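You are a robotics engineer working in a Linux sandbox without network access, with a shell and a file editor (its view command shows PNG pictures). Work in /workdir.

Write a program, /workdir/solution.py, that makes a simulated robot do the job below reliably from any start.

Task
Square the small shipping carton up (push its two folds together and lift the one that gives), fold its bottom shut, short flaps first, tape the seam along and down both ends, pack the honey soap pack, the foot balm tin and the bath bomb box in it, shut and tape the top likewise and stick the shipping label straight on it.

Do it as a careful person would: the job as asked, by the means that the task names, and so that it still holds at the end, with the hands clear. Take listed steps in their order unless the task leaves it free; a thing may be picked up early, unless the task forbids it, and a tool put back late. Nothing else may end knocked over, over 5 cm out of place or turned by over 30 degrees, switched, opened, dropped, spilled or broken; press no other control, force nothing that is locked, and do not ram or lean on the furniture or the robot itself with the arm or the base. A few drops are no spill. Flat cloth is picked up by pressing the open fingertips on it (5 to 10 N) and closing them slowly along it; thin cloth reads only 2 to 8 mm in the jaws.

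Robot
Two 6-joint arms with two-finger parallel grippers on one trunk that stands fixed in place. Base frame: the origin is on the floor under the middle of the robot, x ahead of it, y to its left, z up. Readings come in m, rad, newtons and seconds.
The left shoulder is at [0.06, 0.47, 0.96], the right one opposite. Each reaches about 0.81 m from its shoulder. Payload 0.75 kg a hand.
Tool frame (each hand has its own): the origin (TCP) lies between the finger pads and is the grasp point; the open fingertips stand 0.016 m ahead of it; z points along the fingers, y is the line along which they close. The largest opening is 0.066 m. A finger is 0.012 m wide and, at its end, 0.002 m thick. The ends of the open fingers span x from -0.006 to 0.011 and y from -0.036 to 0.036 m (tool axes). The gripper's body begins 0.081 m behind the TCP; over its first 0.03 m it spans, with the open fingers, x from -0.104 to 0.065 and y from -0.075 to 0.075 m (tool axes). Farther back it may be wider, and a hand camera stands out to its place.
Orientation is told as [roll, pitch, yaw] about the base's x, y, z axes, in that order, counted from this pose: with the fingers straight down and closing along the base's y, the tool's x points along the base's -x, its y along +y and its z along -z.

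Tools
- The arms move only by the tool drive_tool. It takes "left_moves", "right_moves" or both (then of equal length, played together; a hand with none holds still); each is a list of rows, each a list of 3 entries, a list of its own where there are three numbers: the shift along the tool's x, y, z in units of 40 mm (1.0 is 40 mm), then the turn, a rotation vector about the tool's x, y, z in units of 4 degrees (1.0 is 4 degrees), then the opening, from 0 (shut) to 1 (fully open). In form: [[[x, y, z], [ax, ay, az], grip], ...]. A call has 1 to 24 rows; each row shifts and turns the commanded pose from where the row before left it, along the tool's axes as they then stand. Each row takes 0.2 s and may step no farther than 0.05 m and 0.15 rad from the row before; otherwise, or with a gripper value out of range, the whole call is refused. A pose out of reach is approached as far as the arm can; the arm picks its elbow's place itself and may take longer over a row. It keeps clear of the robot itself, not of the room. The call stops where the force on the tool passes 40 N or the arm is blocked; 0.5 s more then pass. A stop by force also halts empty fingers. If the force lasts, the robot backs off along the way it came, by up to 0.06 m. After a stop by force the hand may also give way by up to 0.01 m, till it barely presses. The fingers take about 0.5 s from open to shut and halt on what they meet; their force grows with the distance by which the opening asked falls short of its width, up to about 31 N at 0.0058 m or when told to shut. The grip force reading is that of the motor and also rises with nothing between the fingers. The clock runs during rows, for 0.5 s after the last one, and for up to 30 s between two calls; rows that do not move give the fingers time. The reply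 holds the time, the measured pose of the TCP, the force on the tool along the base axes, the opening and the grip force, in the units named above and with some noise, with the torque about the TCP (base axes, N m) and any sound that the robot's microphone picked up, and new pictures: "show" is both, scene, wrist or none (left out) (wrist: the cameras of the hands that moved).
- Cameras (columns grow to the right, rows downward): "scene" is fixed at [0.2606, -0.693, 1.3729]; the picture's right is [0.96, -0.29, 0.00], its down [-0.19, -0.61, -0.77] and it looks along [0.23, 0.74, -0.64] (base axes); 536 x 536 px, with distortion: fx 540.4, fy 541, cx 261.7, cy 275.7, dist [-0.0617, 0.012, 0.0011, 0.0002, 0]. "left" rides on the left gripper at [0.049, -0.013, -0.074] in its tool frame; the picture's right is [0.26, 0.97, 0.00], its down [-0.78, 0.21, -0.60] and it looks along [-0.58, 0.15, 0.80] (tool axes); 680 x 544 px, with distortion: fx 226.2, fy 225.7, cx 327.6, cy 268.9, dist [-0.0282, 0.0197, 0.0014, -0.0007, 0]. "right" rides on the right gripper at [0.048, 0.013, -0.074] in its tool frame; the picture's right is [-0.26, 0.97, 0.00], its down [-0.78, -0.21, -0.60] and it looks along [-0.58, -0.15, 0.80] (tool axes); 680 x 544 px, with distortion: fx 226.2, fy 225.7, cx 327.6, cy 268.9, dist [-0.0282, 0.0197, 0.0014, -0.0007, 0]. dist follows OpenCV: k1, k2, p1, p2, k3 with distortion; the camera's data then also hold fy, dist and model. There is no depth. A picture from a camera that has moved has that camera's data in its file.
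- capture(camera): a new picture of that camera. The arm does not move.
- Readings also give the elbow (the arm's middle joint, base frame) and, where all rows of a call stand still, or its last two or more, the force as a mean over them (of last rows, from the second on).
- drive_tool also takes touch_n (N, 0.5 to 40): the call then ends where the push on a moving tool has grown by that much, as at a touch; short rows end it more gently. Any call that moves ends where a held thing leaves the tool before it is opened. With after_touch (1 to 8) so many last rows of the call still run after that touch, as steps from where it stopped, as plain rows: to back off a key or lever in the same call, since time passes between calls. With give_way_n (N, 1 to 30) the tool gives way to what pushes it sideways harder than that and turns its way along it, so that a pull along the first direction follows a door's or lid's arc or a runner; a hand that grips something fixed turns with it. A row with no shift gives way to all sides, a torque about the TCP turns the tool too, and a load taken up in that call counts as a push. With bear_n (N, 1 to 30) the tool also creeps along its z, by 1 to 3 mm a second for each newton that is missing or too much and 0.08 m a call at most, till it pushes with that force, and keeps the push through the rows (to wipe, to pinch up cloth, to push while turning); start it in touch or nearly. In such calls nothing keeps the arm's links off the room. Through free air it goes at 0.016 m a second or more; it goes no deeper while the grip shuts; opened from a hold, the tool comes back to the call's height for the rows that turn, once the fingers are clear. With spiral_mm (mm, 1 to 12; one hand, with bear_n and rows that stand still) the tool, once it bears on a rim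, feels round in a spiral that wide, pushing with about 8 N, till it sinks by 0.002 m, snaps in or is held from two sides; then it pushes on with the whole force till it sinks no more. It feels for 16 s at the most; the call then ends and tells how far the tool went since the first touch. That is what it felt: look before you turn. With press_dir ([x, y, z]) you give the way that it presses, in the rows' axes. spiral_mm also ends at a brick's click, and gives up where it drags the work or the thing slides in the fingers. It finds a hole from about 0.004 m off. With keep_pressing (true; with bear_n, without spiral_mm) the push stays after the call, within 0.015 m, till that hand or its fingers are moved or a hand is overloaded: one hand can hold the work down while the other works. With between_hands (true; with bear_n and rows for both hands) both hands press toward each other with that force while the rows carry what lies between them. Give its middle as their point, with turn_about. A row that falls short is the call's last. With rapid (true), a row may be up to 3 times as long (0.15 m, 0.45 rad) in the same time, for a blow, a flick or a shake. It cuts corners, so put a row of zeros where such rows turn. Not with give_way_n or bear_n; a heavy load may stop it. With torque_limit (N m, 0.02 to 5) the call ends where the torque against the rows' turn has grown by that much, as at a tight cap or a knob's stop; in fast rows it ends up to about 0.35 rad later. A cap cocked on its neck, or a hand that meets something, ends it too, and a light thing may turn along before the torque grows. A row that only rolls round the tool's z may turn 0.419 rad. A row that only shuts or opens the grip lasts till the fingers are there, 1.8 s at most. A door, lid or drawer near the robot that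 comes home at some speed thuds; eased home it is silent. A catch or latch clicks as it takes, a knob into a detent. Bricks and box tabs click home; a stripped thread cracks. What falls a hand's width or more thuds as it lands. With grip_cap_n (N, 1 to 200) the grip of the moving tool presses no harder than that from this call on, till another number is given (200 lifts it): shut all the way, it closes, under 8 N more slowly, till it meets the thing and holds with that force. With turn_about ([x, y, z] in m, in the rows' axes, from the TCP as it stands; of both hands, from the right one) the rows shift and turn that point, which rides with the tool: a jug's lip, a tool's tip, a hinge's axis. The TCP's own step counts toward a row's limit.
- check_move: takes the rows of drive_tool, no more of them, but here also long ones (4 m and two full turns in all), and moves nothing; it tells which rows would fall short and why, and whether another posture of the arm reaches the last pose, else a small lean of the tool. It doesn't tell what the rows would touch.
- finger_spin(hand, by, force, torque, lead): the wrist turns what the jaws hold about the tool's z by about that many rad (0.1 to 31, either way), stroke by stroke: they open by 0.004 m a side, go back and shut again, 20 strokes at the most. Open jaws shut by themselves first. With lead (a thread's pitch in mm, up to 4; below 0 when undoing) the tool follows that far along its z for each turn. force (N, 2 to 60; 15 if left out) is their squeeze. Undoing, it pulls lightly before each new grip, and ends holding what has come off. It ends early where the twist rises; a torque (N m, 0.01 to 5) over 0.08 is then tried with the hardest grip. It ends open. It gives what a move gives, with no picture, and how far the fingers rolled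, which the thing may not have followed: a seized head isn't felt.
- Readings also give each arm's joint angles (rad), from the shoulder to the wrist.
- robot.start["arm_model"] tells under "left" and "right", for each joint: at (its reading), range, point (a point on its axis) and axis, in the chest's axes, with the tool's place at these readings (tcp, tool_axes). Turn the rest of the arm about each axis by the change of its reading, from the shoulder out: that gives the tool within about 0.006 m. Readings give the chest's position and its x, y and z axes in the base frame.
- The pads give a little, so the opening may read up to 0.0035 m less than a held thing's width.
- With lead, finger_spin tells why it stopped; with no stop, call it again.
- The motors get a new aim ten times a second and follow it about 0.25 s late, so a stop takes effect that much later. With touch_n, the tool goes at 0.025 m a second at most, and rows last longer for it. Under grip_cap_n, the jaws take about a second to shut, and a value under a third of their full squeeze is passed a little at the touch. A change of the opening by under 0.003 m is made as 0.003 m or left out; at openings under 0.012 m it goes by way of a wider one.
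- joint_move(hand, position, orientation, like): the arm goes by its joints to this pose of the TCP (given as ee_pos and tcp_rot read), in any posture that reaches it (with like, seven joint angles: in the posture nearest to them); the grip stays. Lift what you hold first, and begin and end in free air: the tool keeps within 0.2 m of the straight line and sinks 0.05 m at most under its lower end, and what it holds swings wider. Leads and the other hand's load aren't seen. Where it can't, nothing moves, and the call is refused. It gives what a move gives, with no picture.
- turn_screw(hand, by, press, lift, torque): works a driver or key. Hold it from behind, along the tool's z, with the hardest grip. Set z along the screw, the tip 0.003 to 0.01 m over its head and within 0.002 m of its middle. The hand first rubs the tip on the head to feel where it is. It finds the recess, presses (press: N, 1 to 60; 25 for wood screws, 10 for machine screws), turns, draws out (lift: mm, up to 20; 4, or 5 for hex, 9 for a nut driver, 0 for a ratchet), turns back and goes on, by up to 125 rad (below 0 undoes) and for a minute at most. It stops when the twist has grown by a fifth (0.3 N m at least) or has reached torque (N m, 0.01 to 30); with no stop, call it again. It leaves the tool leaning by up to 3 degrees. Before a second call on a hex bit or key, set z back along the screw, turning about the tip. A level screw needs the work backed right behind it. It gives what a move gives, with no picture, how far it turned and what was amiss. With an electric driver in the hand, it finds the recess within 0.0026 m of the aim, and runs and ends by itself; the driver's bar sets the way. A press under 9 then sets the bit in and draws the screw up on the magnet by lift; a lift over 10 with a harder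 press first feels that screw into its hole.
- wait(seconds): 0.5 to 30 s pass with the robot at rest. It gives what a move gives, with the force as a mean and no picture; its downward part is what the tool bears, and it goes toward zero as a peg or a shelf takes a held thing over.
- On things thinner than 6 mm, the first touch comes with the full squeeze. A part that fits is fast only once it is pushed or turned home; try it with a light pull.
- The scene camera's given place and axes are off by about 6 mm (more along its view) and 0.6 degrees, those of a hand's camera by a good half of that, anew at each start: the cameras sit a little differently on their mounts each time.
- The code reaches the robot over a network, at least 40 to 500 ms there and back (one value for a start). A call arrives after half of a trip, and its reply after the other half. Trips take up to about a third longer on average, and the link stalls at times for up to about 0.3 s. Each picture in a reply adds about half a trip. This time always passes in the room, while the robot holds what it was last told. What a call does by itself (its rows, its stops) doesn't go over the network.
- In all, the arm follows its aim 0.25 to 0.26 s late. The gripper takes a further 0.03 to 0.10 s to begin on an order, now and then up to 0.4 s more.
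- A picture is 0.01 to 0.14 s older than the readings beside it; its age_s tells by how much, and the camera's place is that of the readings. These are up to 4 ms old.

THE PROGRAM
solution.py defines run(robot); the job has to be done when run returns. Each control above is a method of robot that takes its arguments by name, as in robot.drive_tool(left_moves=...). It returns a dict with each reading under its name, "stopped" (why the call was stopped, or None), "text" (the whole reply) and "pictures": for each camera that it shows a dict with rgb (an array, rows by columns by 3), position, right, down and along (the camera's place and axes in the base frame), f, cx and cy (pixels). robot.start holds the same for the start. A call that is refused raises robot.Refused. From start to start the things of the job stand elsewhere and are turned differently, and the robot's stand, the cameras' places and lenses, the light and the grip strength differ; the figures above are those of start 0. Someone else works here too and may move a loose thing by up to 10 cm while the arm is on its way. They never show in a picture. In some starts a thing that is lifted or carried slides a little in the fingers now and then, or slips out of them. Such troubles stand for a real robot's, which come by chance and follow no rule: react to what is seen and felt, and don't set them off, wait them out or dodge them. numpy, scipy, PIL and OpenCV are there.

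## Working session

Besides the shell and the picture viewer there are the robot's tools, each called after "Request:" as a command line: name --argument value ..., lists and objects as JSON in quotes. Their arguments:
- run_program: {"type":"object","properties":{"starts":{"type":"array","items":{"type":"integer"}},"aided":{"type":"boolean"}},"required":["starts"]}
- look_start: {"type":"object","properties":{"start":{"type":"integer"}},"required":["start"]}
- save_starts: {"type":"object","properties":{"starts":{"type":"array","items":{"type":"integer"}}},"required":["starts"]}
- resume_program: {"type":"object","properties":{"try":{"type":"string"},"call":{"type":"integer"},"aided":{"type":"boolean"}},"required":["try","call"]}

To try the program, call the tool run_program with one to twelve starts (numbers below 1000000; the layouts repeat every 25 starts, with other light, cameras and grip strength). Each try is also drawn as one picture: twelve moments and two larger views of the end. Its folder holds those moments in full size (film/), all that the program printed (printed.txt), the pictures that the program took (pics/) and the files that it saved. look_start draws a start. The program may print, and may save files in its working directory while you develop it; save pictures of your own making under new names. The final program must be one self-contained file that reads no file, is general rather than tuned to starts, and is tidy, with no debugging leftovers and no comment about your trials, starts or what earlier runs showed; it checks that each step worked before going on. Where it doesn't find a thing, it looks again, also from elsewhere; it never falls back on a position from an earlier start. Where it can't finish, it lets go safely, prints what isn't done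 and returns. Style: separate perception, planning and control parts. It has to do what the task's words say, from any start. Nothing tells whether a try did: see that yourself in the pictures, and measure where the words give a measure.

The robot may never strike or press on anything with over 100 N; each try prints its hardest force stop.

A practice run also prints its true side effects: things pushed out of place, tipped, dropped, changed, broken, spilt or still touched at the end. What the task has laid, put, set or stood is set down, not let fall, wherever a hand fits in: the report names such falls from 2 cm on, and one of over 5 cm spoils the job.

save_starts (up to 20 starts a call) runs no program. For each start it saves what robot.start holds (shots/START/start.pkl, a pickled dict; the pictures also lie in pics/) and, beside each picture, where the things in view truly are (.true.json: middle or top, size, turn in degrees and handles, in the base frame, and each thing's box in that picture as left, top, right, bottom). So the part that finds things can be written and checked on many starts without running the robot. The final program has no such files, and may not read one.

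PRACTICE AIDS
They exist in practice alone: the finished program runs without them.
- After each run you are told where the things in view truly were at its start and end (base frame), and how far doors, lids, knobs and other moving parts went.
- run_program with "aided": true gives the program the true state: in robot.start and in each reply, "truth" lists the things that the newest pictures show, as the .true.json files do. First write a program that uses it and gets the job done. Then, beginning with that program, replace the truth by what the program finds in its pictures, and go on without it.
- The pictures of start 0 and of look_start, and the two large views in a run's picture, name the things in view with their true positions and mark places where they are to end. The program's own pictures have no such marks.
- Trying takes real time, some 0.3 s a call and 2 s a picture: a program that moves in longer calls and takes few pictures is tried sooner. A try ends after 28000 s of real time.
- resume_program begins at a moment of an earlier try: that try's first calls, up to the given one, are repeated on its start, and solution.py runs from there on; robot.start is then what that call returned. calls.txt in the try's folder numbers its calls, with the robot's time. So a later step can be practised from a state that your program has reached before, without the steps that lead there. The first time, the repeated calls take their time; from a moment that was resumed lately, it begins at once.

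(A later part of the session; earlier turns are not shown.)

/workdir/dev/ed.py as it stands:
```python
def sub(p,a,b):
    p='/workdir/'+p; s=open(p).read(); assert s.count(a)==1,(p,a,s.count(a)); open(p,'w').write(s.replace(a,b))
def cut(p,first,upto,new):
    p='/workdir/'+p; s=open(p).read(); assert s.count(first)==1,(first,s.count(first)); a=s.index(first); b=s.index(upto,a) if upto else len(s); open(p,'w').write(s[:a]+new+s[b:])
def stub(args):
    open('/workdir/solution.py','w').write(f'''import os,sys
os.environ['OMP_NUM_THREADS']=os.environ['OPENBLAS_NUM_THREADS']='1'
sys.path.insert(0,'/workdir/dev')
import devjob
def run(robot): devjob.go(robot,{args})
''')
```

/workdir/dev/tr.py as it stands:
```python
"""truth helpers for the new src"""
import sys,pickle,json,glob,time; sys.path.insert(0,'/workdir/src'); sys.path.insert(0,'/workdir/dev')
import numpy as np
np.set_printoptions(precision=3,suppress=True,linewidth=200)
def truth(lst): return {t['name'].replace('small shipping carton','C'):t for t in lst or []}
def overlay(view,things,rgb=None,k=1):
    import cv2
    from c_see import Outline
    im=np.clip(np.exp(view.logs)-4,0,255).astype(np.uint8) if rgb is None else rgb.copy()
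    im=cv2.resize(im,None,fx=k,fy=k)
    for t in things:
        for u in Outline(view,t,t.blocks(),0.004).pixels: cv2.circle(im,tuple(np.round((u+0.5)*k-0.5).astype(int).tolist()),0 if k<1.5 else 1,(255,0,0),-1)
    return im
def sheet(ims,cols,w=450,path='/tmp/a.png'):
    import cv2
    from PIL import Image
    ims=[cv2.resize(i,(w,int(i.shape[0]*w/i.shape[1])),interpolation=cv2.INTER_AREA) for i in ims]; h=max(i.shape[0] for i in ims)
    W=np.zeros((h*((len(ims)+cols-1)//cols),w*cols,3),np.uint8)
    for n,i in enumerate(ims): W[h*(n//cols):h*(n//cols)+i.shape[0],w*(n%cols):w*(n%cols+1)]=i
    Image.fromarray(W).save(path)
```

```bash
cd /workdir && cat src/c_see.py
```

```text
from b_things import *

# ======================================================================
# Perception: things and cameras fitted to outlines in the pictures
# ======================================================================

# Hue of each material as (log R/G, log G/B), counted from that of the table top.
HUES = {"table": (0.0, 0.0), "card": (0.34, 0.2), "yellow": (0.36, 0.88), "purple": (0.36, -0.53),
        "grey": (0.14, -0.09), "blue": (-0.27, -0.5), "tape": (0.62, 0.6), "floor": (0.24, 0.0),
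        "green": (-0.2, 0.11)}

# How far a thing may be from where it is expected: shift (m), turn and a carton's angles (rad).
ON_TABLE = np.array([0.1, 0.1, 0.0003, 0.1 * DEG, 0.1 * DEG, 40 * DEG])
IN_HAND = np.array([0.003, 0.003, 0.003, 3 * DEG, 3 * DEG, 3 * DEG])
PIXEL_NOISE = 2.0
SURE = 0.6
CERTAIN = 0.75


def sample(image, pixels):
    return cv2.remap(image, pixels[..., 0].astype(np.float32), pixels[..., 1].astype(np.float32),
                     cv2.INTER_LINEAR, borderMode=cv2.BORDER_REPLICATE)


def disc(radius):
    return cv2.getStructuringElement(cv2.MORPH_ELLIPSE, (2 * radius + 1, 2 * radius + 1))


def hidden_by(blocks, eye, points):
    """Whether any of the blocks stands between an eye and each of the points."""
    inverse = np.linalg.inv((blocks[:, (4, 2, 1)] - blocks[:, :1]) / 2)
    start = np.einsum("bi,bij->bj", eye - blocks.mean(1), inverse)
    run = np.einsum("pi,bij->pbj", points - eye, inverse) + 1e-12
    enters, leaves = np.sort([(-1 - start) / run, (1 - start) / run], 0)
    enters, leaves = enters.max(2), leaves.min(2)
    return ((enters < np.minimum(leaves, 0.97)) & (enters > 0)).any(1)


class View:
    """A picture with its camera and the material of each pixel; q are the joint readings of its arm."""

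    def __init__(self, camera, picture, q=None, table_hue=None):
        self.camera, self.q = camera, q
        u, _, v = np.linalg.svd(np.array([picture["right"], picture["down"], picture["along"]]).T)
        self.position, self.R = self.told = np.array(picture["position"], float), u @ v
        self.focal = np.array([picture["f"], picture.get("fy", picture["f"])])
        self.middle = np.array([picture["cx"], picture["cy"]])
        self.lens = np.array(picture.get("dist", np.zeros(5)), float)
        self.logs = np.log(cv2.GaussianBlur(np.asarray(picture["rgb"], np.float32), (0, 0), 0.8) + 4)
        hue, light = self.logs[..., :2] - self.logs[..., 1:], self.logs.mean(2)
        green = (hue[..., 0] < -0.01) & (hue[..., 1] > hue[..., 0] + 0.16) & (light > np.log(55))
        plain = green.sum() > 500
        self.table_hue = np.median(hue[green], 0) if table_hue is None and plain else table_hue
        self.hue = hue = hue - (0 if self.table_hue is None else self.table_hue)
        light = light - (np.median(light[green]) if plain else np.log(120))
        nearest = np.argmin([2 * (hue[..., 0] - a) ** 2 + (hue[..., 1] - b) ** 2 for a, b in HUES.values()], 0)
        self.masks = {name: nearest == k for k, name in enumerate(HUES)}
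        pale = self.masks["grey"] | self.masks["floor"]
        self.dark = (light < -0.55) & (pale | (light < -1.2))
        self.masks["white"] = pale & (light > 0.05)
        self.hidden = self.dark.astype(np.float32)
        self.bodies, self.known = {}, {}

    def body(self, colours):
        """How much each pixel belongs to a thing of these colours."""
        if colours not in self.bodies:
            mask = (np.any([self.masks[c] for c in colours], 0) & ~self.dark).astype(np.uint8)
            if "white" in colours:
                mask = cv2.morphologyEx(mask, cv2.MORPH_CLOSE, disc(3))
            elif len(colours) == 1 and colours != ("table",):
                full = np.array(HUES[colours[0]])
                mask |= cv2.dilate(mask, disc(3)) & (self.hue @ full > 0.45 * full @ full)
            self.bodies[colours] = cv2.GaussianBlur(mask.astype(np.float32), (0, 0), 0.8)
        return self.bodies[colours]

    def project(self, points):
        local = (points - self.position) @ self.R
        depth = np.maximum(local[..., 2], 0.01)
        x, y = local[..., 0] / depth, local[..., 1] / depth
        k1, k2, p1, p2, k3 = self.lens
        r2 = np.minimum(x * x + y * y, 4.0)
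        gain = 1 + r2 * (k1 + r2 * (k2 + r2 * k3))
        bent = np.stack([x * gain + 2 * p1 * x * y + p2 * (r2 + 2 * x * x),
                         y * gain + 2 * p2 * x * y + p1 * (r2 + 2 * y * y)], -1)
        return bent * self.focal + self.middle

    def on_level(self, pixel, height):
        flat = cv2.undistortPoints(((pixel - self.middle) / self.focal).reshape(1, 1, 2), np.eye(3), self.lens)
        ray = self.R @ np.append(flat, 1)
        return self.position + ray * (height - self.position[2]) / min(ray[2], -1e-3)

    def inside(self, pixels, margin=3):
        return ((pixels > margin) & (pixels < np.array(self.dark.shape[::-1]) - 1 - margin)).all(-1)

    def shadow_of(self, blocks):
        """The pixels that blocks cover."""
        cover = np.zeros(self.dark.shape, np.uint8)
        steps = np.linspace(0, 1, 4)[:, None, None, None]
        points = (blocks[:, BLOCK_EDGES[:, 0]] * (1 - steps) + blocks[:, BLOCK_EDGES[:, 1]] * steps).swapaxes(0, 1)
        ahead = (points - self.position) @ self.R[:, 2] > 0.01
        for pixels, front in zip(np.round(np.clip(self.project(points), -2000, 2000) * 16).astype(np.int32), ahead):
            if front.sum() > 2:
                cv2.fillConvexPoly(cover, cv2.convexHull(pixels[front]), 1, shift=4)
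        return cover


class Outline:
    """Points on the outline of a thing in one view, but for those that other known things hide."""

    def __init__(self, view, thing, blocks, spacing=0.008):
        self.view, self.colours = view, thing.colours
        first, last = blocks[:, BLOCK_EDGES[:, 0]], blocks[:, BLOCK_EDGES[:, 1]]
        counts = (np.linalg.norm(last - first, axis=-1) / spacing).astype(int)
        planes = np.cross(first - view.position, last - view.position)
        sides = np.einsum("bej,bcj->bec", planes, blocks - view.position)
        which, edge = np.nonzero(((sides.min(2) > -1e-10) | (sides.max(2) < 1e-10)) & (counts > 0))
        n = counts[which, edge]
        self.share = ((np.arange(n.sum()) - np.repeat(n.cumsum() - n, n) + 0.5) / np.repeat(n, n))[:, None]
        self.which, self.ends = np.repeat(which, n), BLOCK_EDGES[np.repeat(edge, n)]
        points = self.points(blocks)
        self.pixels = view.project(points)
        along = view.project(points + 0.002 * np.repeat((last - first)[which, edge], n, 0)) - self.pixels
        away = np.repeat((-planes * np.sign(sides.sum(2))[..., None])[which, edge], n, 0)
        outward = view.project(points + 0.001 * away / (np.linalg.norm(away, axis=1, keepdims=True) + 1e-12))
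        self.normal = along[:, ::-1] * (1, -1) / (np.linalg.norm(along, axis=1, keepdims=True) + 1e-12)
        self.normal *= np.sign(((outward - self.pixels) * self.normal).sum(1))[:, None]
        others = np.concatenate([NOTHING] + [space for name, space in view.known.items() if name != thing.name])
        self.keep(view.inside(self.pixels) & ((points - view.position) @ view.R[:, 2] > 0.02)
                  & ~hidden_by(others, view.position, points))
        if len(self.pixels):
            self.keep(sample(view.shadow_of(blocks), self.beside([2.0, 4.5])).max(1) == 0)

    def points(self, blocks):
        first, last = (blocks[..., self.which, end, :] for end in self.ends.T)
        return first * (1 - self.share) + last * self.share

    def beside(self, offsets):
        return self.pixels[:, None] + np.asarray(offsets)[:, None] * self.normal[:, None]

    def keep(self, chosen):
        for name in ("share", "which", "ends", "pixels", "normal"):
            setattr(self, name, getattr(self, name)[chosen])

    def match(self, reach):
        """Move the points to the nearest edge of a body of the thing's colours, and drop those without one."""
        if not len(self.pixels):
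            return
        offsets = np.arange(-reach - 4, reach + 5)
        pixels = self.beside(offsets)
        blind = np.maximum(sample(self.view.hidden, pixels) * (self.colours != LABEL.colours), ~self.view.inside(pixels, 1))
        windows = np.lib.stride_tricks.sliding_window_view(sample(self.view.body(self.colours), pixels), 9, 1)
        contrast = windows @ np.array([0, 1, 1, 0.5, 0, -0.5, -1, -1, 0]) / 2.5
        contrast *= np.lib.stride_tricks.sliding_window_view(blind, 9, 1)[..., 6:].min(2) < 0.5
        index = np.arange(len(pixels))
        best = (contrast * (1 - 0.5 * np.abs(offsets[4:-4]) / (reach + 1))).argmax(1)
        self.pixels = self.pixels + (offsets[4:-4][best] + windows[index, best][:, 2:7].sum(1) - 2.5)[:, None] * self.normal
        self.keep(contrast[index, best] > 0.55)

    def miss(self, points):
        return ((self.view.project(points) - self.pixels) * self.normal).sum(-1)


class Rig:
    """How the joints, shoulders and cameras truly stand against what the robot tells of them."""

    JOINTS = np.array([1.5, 0.4, 0.4, 3.0, 2.0, 3.0]) * DEG
    BASE = np.array([0.006, 0.006, 0.004, 0.4 * DEG, 0.4 * DEG, 0.01 * DEG])
    MOUNT = np.array([0.004] * 3 + [0.35 * DEG] * 3)
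    SPREAD = np.concatenate([JOINTS, BASE, MOUNT, JOINTS, BASE, MOUNT, 2 * MOUNT])

    def __init__(self):
        self.errors = np.zeros(len(self.SPREAD))

    def linkage(self, hand):
        return Linkage(hand, self.errors[18 * HANDS.index(hand):][:12])

    def place(self, view):
        """Put the view's camera where it truly was, and note how each error shifts and turns it."""
        position, R = view.told
        view.shifts, view.turns = np.zeros((2, len(self.errors), 3))
        k = 36
        if view.camera in HANDS:
            k = 18 * HANDS.index(view.camera) + 12
            read = Linkage(view.camera).forward(view.q)
            points, lines, true_p, true_R = self.linkage(view.camera).chain(view.q)
            position, R = true_p + true_R @ read.R.T @ (position - read.p), true_R @ read.R.T @ R
            view.shifts[k - 12:k - 6], view.turns[k - 12:k - 6] = np.cross(lines, position - points), lines
            view.shifts[k - 6:k - 3] = view.turns[k - 3:k] = np.eye(3)
            view.shifts[k - 3:k] = np.cross(np.eye(3), position - points[0])
        view.position, view.R = position + R @ self.errors[k:k + 3], R @ turn(self.errors[k + 3:k + 6])
        view.shifts[k:k + 3] = view.turns[k + 3:k + 6] = R.T
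        return view


def refine(things, spreads, views, reaches, rig=None):
    """Things moved onto their outlines; with a rig, that is corrected along with them."""
    starts = np.cumsum([0] + [len(spread) for spread in spreads])
    firmness = np.concatenate(list(spreads) + ([rig.SPREAD] if rig else [])) ** -2.0
    total = np.concatenate([np.zeros(starts[-1])] + ([rig.errors] if rig else []))
    for reach in reaches:
        slopes, misses = [np.zeros((0, len(total)))], [np.zeros(0)]
        for thing, first, last in zip(things, starts, starts[1:]):
            blocks = thing.blocks()
            changes = np.array([thing.moved(step).blocks() - blocks for step in 1e-4 * np.eye(last - first)]) / 1e-4
            for view in views:
                outline = Outline(view, thing, blocks)
                outline.match(reach)
                points = outline.points(blocks)
                misses.append(outline.miss(points))
                rise = (outline.miss(points + 1e-4 * np.eye(3)[:, None]) - misses[-1]).T / 1e-4
                slopes.append(np.zeros((len(points), len(total))))
                slopes[-1][:, first:last] = (outline.points(changes) * rise).sum(2).T
                if rig:
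                    slopes[-1][:, starts[-1]:] = -rise @ view.shifts.T - np.cross(points - view.position, rise) @ view.turns.T
        slopes, misses, step = np.concatenate(slopes), np.concatenate(misses), np.zeros(len(total))
        noise = max(PIXEL_NOISE, reach / 2)
        for _ in range(5):
            weighted = slopes.T / (1 + ((misses + slopes @ step) / (0.3 * reach)) ** 2) / noise ** 2
            step = -np.linalg.solve(weighted @ slopes + np.diag(firmness), weighted @ misses + firmness * total)
        total += step
        things = [thing.moved(step[first:last]) for thing, first, last in zip(things, starts, starts[1:])]
        if rig:
            rig.errors = total[starts[-1]:].copy()
            for view in views:
                rig.place(view)
    return things


def agreement(thing, views):
    """The share of the thing's visible outline that the pictures bear out."""
    blocks, found, wanted = thing.blocks(), 0, 0
    for view in views:
        outline = Outline(view, thing, blocks)
        if len(outline.pixels):
            if thing.colours != LABEL.colours:
                outline.keep(sample(view.hidden, outline.beside([-3.0, 0.0, 3.0])).max(1) < 0.5)
            wanted += len(outline.pixels)
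            outline.match(3)
            found += (np.abs(outline.miss(outline.points(blocks))) < 2.5).sum()
    return found / (wanted + 5)


def sightings(thing, views):
    """Places over the table where a patch of the thing's colours has about the thing's size."""
    places = []
    for view in views:
        mask = cv2.morphologyEx((view.body(thing.colours) > 0.5).astype(np.uint8), cv2.MORPH_OPEN, disc(2))
        _, _, stats, centres = cv2.connectedComponentsWithStats(mask)
        for area, centre in zip(stats[1:, 4], centres[1:]):
            place = view.on_level(centre, thing.blocks()[..., 2].mean())
            if area > 60 and 0.15 < place[0] < 0.85 and abs(place[1]) < 0.8:
                ratio = area / max(1, view.shadow_of(thing.centred(place).blocks()).sum())
                if 0.3 < ratio < 2.5:
                    places.append((abs(np.log(ratio)), place))
    distinct = []
    for _, place in sorted(places, key=lambda one: one[0] - sum(np.linalg.norm(one[1] - p) < 0.03 for _, p in places)):
        if all(np.linalg.norm(place - other) > 0.03 for other in distinct):
            distinct.append(place)
    return distinct[:6]


def overlap(thing, views):
    """How much of the thing falls on its colours in the pictures."""
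    blocks = thing.blocks()
    points = (0.75 * blocks + 0.25 * blocks.mean(1, keepdims=True)).reshape(1, -1, 3)
    return sum(sample(view.body(thing.colours), pixels)[view.inside(pixels)].sum()
               for view in views for pixels in [view.project(points)])


def best_fit(guesses, spread, views):
    """The guess that fits the pictures best, refined, and its agreement with them."""
    guesses = sorted(guesses, key=lambda guess: -overlap(guess, views))[:8]
    rough = [refine([guess], [spread], views, (24, 14, 8))[0] for guess in guesses]
    if not rough:
        return None, 0.0
    if len(rough) > 1:
        rough.sort(key=lambda thing: -agreement(thing, views))
    thing = refine(rough[:1], [spread], views, (10, 6, 4, 3))[0]
    return thing, agreement(thing, views)


def guesses_for(thing, views):
    """The thing, resting as it does, at each of its sightings and turned every way."""
    if thing.colours == GUN.colours:
        roll, _ = best_fit(guesses_for(ROLL.at(thing.p), views), ON_TABLE, views)
        return [thing.at(roll.p - R @ ROLL_IN_GUN, R) for R in map(about_z, np.arange(0, 360, 10) * DEG) if roll]
    middle = thing.blocks().mean((0, 1)) - thing.middle
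    return [thing.centred(place - Q @ middle, Q @ thing.R) for place in sightings(thing, views)
            for Q in [about_z(a * DEG) for a in range(-thing.symmetry // 2, thing.symmetry // 2 or 1, 15)]]


def spread_of(thing):
    """How far a thing may be from where it is expected. A flap that is shut or bears the carton stays as it is."""
    if not isinstance(thing, Carton):
        return ON_TABLE
    flaps = np.where(thing.angles[1:] > 80, 1.0, [10.0] * 4 + [2.0] * 4) if thing.R[2, 2] > 0.9 else np.ones(8)
    return np.concatenate([ON_TABLE, np.append(1.5 if thing.angles[1:].max() > 80 else 10.0, flaps) * DEG])


def search(thing, views):
    """The thing wherever on the table the pictures show it, or None."""
    found, share = best_fit(guesses_for(thing, views), spread_of(thing), views)
    return found if share > SURE else None


def locate(guesses, views):
    """A thing in the state that fits the pictures best, at its expected place or else elsewhere; or None."""
    found, share = max((best_fit([guess], spread_of(guess), views) for guess in guesses), key=lambda fit: fit[1])
    if share > CERTAIN:
        return found
    found, share = max([(found, share)] + [best_fit(guesses_for(guess, views), spread_of(guess), views) for guess in guesses],
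                       key=lambda fit: fit[1])
    return found if share > SURE else None


def confirm(thing, views):
    """The thing corrected by pictures from close by, or None if it is no longer there."""
    found = refine([thing], [spread_of(thing) / 25], views, (14, 9, 5, 3))[0]
    return found if agreement(found, views) > SURE and np.linalg.norm(found.middle - thing.middle) < 0.012 else None


def short_flap_angle(carton, side, views):
    """The angle at which a folded short flap's edge shows as a step from its lit face to the dim inside."""
    hinge, along, _ = carton.hinge(side)
    angles = np.arange(30, 116, 2)
    outward, face = np.array([carton.flap_axes(side, a) for a in angles]).swapaxes(0, 1)[:, :, None]
    edge = hinge + np.linspace(-0.055, 0.055, 12)[:, None] * along + FLAP * outward + CARD / 2 * face
    contrast = np.zeros(len(angles))
    for view in views:
        pixels = view.project(edge)
        normal = (view.project(edge + 0.002 * along) - pixels)[..., ::-1] * (1, -1)
        normal *= 2 * np.sign((normal * (view.project(edge + 0.002 * outward) - pixels)).sum(-1, keepdims=True))
        inner, outer, light = pixels - normal, pixels + normal, view.logs.mean(2)
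        seen = (view.inside(pixels) & (sample(view.body(carton.colours), inner) > 0.5)
                & (sample(view.hidden * ~view.masks["card"], outer) < 0.5))
        contrast += (np.clip(sample(light, inner) - sample(light, outer), -0.1, 0.3) * seen).mean(1)
    return angles[contrast.argmax()] if contrast.max() > 0.35 else carton.flap(side)


def gun_in_view(gun, hand, views):
    """The gun in the tool axes of the hand that holds it, as the pictures show it to have swung between the jaws."""
    guesses = [Thing(gun.name, gun.colours, gun.blocks()).at(hand.p, hand.R @ about_y(a * DEG)) for a in range(-35, 36, 7)]
    found = max((refine([guess], [IN_HAND], views, (14, 10, 7, 5, 3))[0] for guess in guesses),
                key=lambda one: agreement(one, views))
    if agreement(found, views) < SURE / 2:
        raise Failed("the tape gun does not hang from the hand as it should")
    return gun.carried(ORIGIN, found).carried(hand, ORIGIN)


def bare_share(carton, points, normal, views):
    """The share of these points on a face of the carton that are seen, but nowhere seen to bear tape."""
    seen, taped = np.zeros((2, len(points)), bool)
    for view in views:
        pixels, rays = view.project(points), view.position - points
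        others = np.concatenate([space for name, space in view.known.items() if name != carton.name])
        open_to_view = (view.inside(pixels) & (rays @ view.R[:, 2] < 0) & (rays @ normal > 0.3 * np.linalg.norm(rays, axis=1))
                        & ~hidden_by(others, view.position, points) & (sample(view.hidden, pixels[None])[0] < 0.5))
        seen |= open_to_view
        taped |= open_to_view & (sample(view.masks["tape"].astype(np.float32), pixels[None])[0] > 0.5)
    return (seen & ~taped).mean()


def untaped(carton, views):
    """The greatest share that is seen to be bare, of the seam's two lips and of the tape's place on each end wall."""
    seam, end = carton.R[:, 0], LENGTH / 2 + CARD
    top = [seam_point(carton, along, across) for along in np.linspace(-0.1, 0.1, 21) for across in (-0.006, 0.006)]
    walls = [([seam_point(carton, side * end, 0, -down) for down in np.linspace(0.012, 0.032, 6)], side * seam) for side in (1, -1)]
    return max(bare_share(carton, np.array(points), normal, views) for points, normal in [(top, Z)] + walls)


def seen_on_table(views, cells, colour):
    """For each view and each place of the table's plane, whether it is seen in that colour."""
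    seen = []
    for view in views:
        pixels = view.project(cells)
        ahead = view.inside(pixels) & ((cells - view.position) @ view.R[:, 2] > 0.05)
        seen.append(ahead & (sample((view.masks[colour] & ~view.dark).astype(np.float32), pixels) > 0.9))
    return np.array(seen)


def largest_patch(mask):
    _, labels, stats, _ = cv2.connectedComponentsWithStats(cv2.morphologyEx(mask.astype(np.uint8), cv2.MORPH_OPEN, disc(1)))
    if len(stats) < 2:
        raise Failed("the table is not in sight")
    return labels == 1 + stats[1:, 4].argmax()


def map_table(views):
    """The table's outline as half planes, and the leaflet that stands at its back."""
    cells = np.stack(np.meshgrid(np.arange(0.1, 1.0, 0.01), np.arange(-1.0, 0.8, 0.01), [TABLE]), -1)[:, :, 0]
    table = seen_on_table(views, cells, "table")
    outward = np.array([((view.position[0] > cells[..., 0]) | (cells[..., 0] > 0.38))
                        & ((view.position[1] < cells[..., 1]) | (cells[..., 1] < 0.2)) for view in views])
    top = largest_patch((table & outward).any(0) & (table.sum(0) > 1))
    edges = ConvexHull(cells[top][:, :2]).equations
    within = (cells[..., :2] @ edges[:, :2].T + edges[:, 2]).max(-1) < 0
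    hidden = cells[largest_patch(within & (seen_on_table(views, cells, "white").sum(0) > 2 + 3 * table.sum(0)))]
    foot = hidden[hidden[:, 0] < hidden[:, 0].min() + 0.08]
    guess = LEAFLET.at([foot[:, 0].mean() + 0.03, foot[:, 1].mean(), TABLE])
    return edges, refine([guess], [ON_TABLE / (2, 2, 1, 1, 1, 4)], views, (24, 14, 8, 5))[0]


class World:
    """What is known of the cameras and arms, the table, and the things on it."""

    def __init__(self):
        self.rig, self.hues = Rig(), {}
        self.edges = self.leaflet = self.feeder = None
        self.things = {}

    def view(self, arms, camera, picture, q):
        view = View(camera, picture, q, self.hues.get(camera))
        self.hues[camera] = view.table_hue
        view.known = {thing.name: thing.blocks() for thing in (*self.things.values(), self.feeder) if thing} | {"arms": arms}
        return self.rig.place(view)

    def survey(self, views):
        """Correct the rig by the things in sight and find them all; the names of those that are not found."""
        kinds = [Carton().lying(np.zeros(3), -90), SOAP.resting(), BOMB.resting(), LABEL.resting(LABEL_LEVEL)]
        marks = [search(kind, [view for view in views if view.camera == "scene"]) or search(kind, views) for kind in kinds]
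        marks = [mark for mark in marks if mark]
        marks = refine(marks, [spread_of(mark) for mark in marks], views, (30, 24, 18, 12, 8, 5, 3, 3), self.rig)
        self.things = {mark.name: mark for mark in marks if agreement(mark, views) > SURE}
        for kind in kinds + [TIN.resting(), GUN.resting()]:
            self.things[kind.name] = self.things.get(kind.name) or search(kind, views)
        missing = [name for name, thing in self.things.items() if thing is None]
        if not missing:
            self.edges, self.leaflet = map_table(views)
            self.things["carton"] = self.carton.lying(self.carton.middle, wrap(self.carton.azimuth + 90, 180) - 90)
            self.take_label(self.things[LABEL.name])
        return missing

    def take_label(self, label):
        self.things[LABEL.name] = label = label.at(label.p, about_z(wrap(azimuth_of(label.R[:, 0]), 180) * DEG))
        self.feeder = FEEDER.at(label.p, label.R)

    @property
    def carton(self):
        return self.things["carton"]

    def margin(self, points):
        """How far points lie within the table's edges, at the least."""
        return -(points.reshape(-1, 3)[:, :2] @ self.edges[:, :2].T + self.edges[:, 2]).max()
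```

```bash
cd /workdir && export OMP_NUM_THREADS=1 && PYTHONPATH=dev python3 -c "
import ed; ed.stub(\"tries=2,limit=2700,trace=['label']\")" && cat solution.py && timeout 500 python3 dev/sv.py 070_start1 2>&1 | tail -12
cat > /tmp/mon.sh <<'E'
while true; do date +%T; free -m | sed -n 2p; ps aux --sort=-rss | head -4 | cut -c1-130; sleep 120; done
E
nohup sh /tmp/mon.sh > /tmp/mon.txt 2>&1 &
```

```text
import os,sys
os.environ['OMP_NUM_THREADS']=os.environ['OPENBLAS_NUM_THREADS']='1'
sys.path.insert(0,'/workdir/dev')
import devjob
def run(robot): devjob.go(robot,tries=2,limit=2700,trace=['label'])
```

```bash
cd /workdir && export OMP_NUM_THREADS=1 && cat dev/sv.py; timeout 500 python3 dev/sv.py runs/070_start1 2>&1 | tail -12; sed -n 1,200p dev/dry.py
```

```text
"""offline survey on the pictures of runs: sv.py 069 [starts]"""
import sys,os,warnings; warnings.filterwarnings('ignore'); sys.path.insert(0,'/workdir/dev')
from tr import *
from g_job import *
from PIL import Image
def pic(f):
    j=json.load(open(f[:-4]+'.json')); j['rgb']=np.array(Image.open(f).convert('RGB')); return j
def cam(j):
    u,_,v=np.linalg.svd(np.array([j['right'],j['down'],j['along']]).T); return Pose(j['position'],u@v)
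def survey_views(d,w):
    n=int(d.split('start')[1].strip('/')); S=pickle.load(open(f'/workdir/shots/{n%25}/start.pkl','rb'))
    files=sorted(glob.glob(d+'/pics/*.png'))[3:22]; V=[]; k={h:0 for h in HANDS}
    for f in files:
        c=f[:-4].split('_')[-1]; j=pic(f); q=None; qs={h:REST for h in HANDS}
        if c in HANDS:
            L=Linkage(c); mount=cam(S['pictures'][c]).carried(L.forward(np.delete(S[c+'_joint angles'],2)),ORIGIN)
            q=qs[c]=L.nearest(ORIGIN.carried(mount,cam(j)),[REST,*SURVEY][k[c]]); k[c]+=1
        V.append(w.view(np.concatenate([arm_blocks(Linkage(h),qs[h],OPEN) for h in HANDS]),c,j,q)); V[-1].rgb=j['rgb']
    return V,n
def true_things(n):
    T={}
    for f in glob.glob(f'/workdir/shots/{n%25}/pics/*.true.json'):
        t=json.load(open(f)); T.update(truth(t['things'] if isinstance(t,dict) else t))
    return T
def one(d):
    os.chdir('/tmp'); from devjob import against,mm
    w=World(); V,n=survey_views(d,w); t0=time.time(); missing=w.survey(V); T=true_things(n)
    print(n,missing,f'{time.time()-t0:.0f}s',' | '.join(against(t,T).split(' true')[0].split(' tilt')[0] for t in w.things.values()),'leaflet',None if missing else mm(w.leaflet.p[:2]),flush=True)
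    pickle.dump(w,open(f'/tmp/sv{n}.pkl','wb'))
if __name__=='__main__':
    import multiprocessing as mp
    mp.Pool(2).map(one,[d for d in sorted(glob.glob(f'/workdir/runs/{sys.argv[1]}_*')) if not sys.argv[2:] or d.split('start')[1] in sys.argv[2:]],1)
"""kinematic dry run of the whole job with belief as perception"""
import sys; sys.path.insert(0,'/workdir/dev')
from mock import *
from worlds import world
import f_work,g_job,traceback
from g_job import *
def f(c): return f'({c.middle[0]*100:.0f},{c.middle[1]*100:.0f}'+(f',{c.azimuth:.0f})' if c.name=='carton' else ')')
class Dry(Job):
    def look(s,*c): s.control.robot.pics+=len(c); return []
    def survey(s):
        s.rest(*HANDS); s.world=world(s.layout); s.plan=Planner(s.world); s.choose_stations()
    def check_grip(s,*a): pass
    def move_good(s,name,p): r=super().move_good(name,p); s.log.append(name[:2]+f(r)); return r
    def drag(s,k): super().drag(k); s.log.append('drag'+f(k.places[-1]))
    def lug(s,k): super().lug(k); s.log.append(('two' if k.partner else 'lug')+f(k.places[-1]))
    def clamp(s,k): super().clamp(k); s.log.append('clamp'+f(k.places[-1]))
f_work.locate=lambda g,v:g[0]; f_work.confirm=lambda t,v:t; g_job.gun_in_view=lambda g,h,v:g; g_job.untaped=lambda c,v:0
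def one(n):
    m=Mock(n); j=Dry(m); m.control=j.control; j.layout=n; j.log=[]; t0=time.time()
    try:
        for words,step in j.steps():
            t1=time.time(); step(); j.log.append('|'+(f'{time.time()-t1:.0f}s' if time.time()-t1>15 else ''))
        res='OK'
    except Exception as e:
        res=f'FAIL {words}: {e} '+'<'.join(f'{x.name}:{x.lineno}' for x in traceback.extract_tb(e.__traceback__)[:0:-1])+' carton'+f(j.carton)
    pickle.dump((j.world,j.arrangement,j.folding_station,j.packing_station),open(f'/tmp/w{n}.pkl','wb'))
    print(n,res,f'cpu {time.time()-t0:.0f} sim {m.t:.0f}','S'+f(j.folding_station),'P'+f(j.packing_station),'' if 'Q' in sys.argv else ' '.join(j.log),flush=True)
if __name__=='__main__':
    import multiprocessing as mp
    mp.Pool(2).map(one,[int(a) for a in sys.argv[1:] if a.isdigit()] or range(25),1)
```

```bash
cd /workdir && export OMP_NUM_THREADS=1 && timeout 500 python3 dev/sv.py 070 0 1 2>&1 | tail -12; nohup nice python3 dev/dry.py > /tmp/dry.txt 2>&1 &
sleep 1
```

```text
0 [] 11s carton [476 -143 747] az-96.3 [1 2 0 1 1] err[-6 -1 1]~2 | label [620 241 815] -8 err[-5 -2 0] yaw -98.0 | honey soa [416 127 754] 0 err[-6 -1 0] yaw -180.0 | bath bomb [509 258 761] 9 err[-5 -0 0] yaw 99.0 | foot balm [587 110 755] 10 err[-6 -1 -1] yaw -70.0 | tape gun [588 -475 769] -11 leaflet [767 -63]
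1 [] 12s carton [463 -300 747] az-106.9 [1 1 -0 0 1] err[9 -1 -0]~2 | bath bomb [370 75 761] 10 err[7 -0 0] yaw 100.0 | honey soa [486 145 754] 16 err[7 1 0] yaw -164.0 | label [591 75 816] 0 err[6 0 1] yaw -90.0 | foot balm [456 7 755] 3 err[7 -0 -1] yaw 46.0 | tape gun [490 -604 768] 5 leaflet [808 -270]
```

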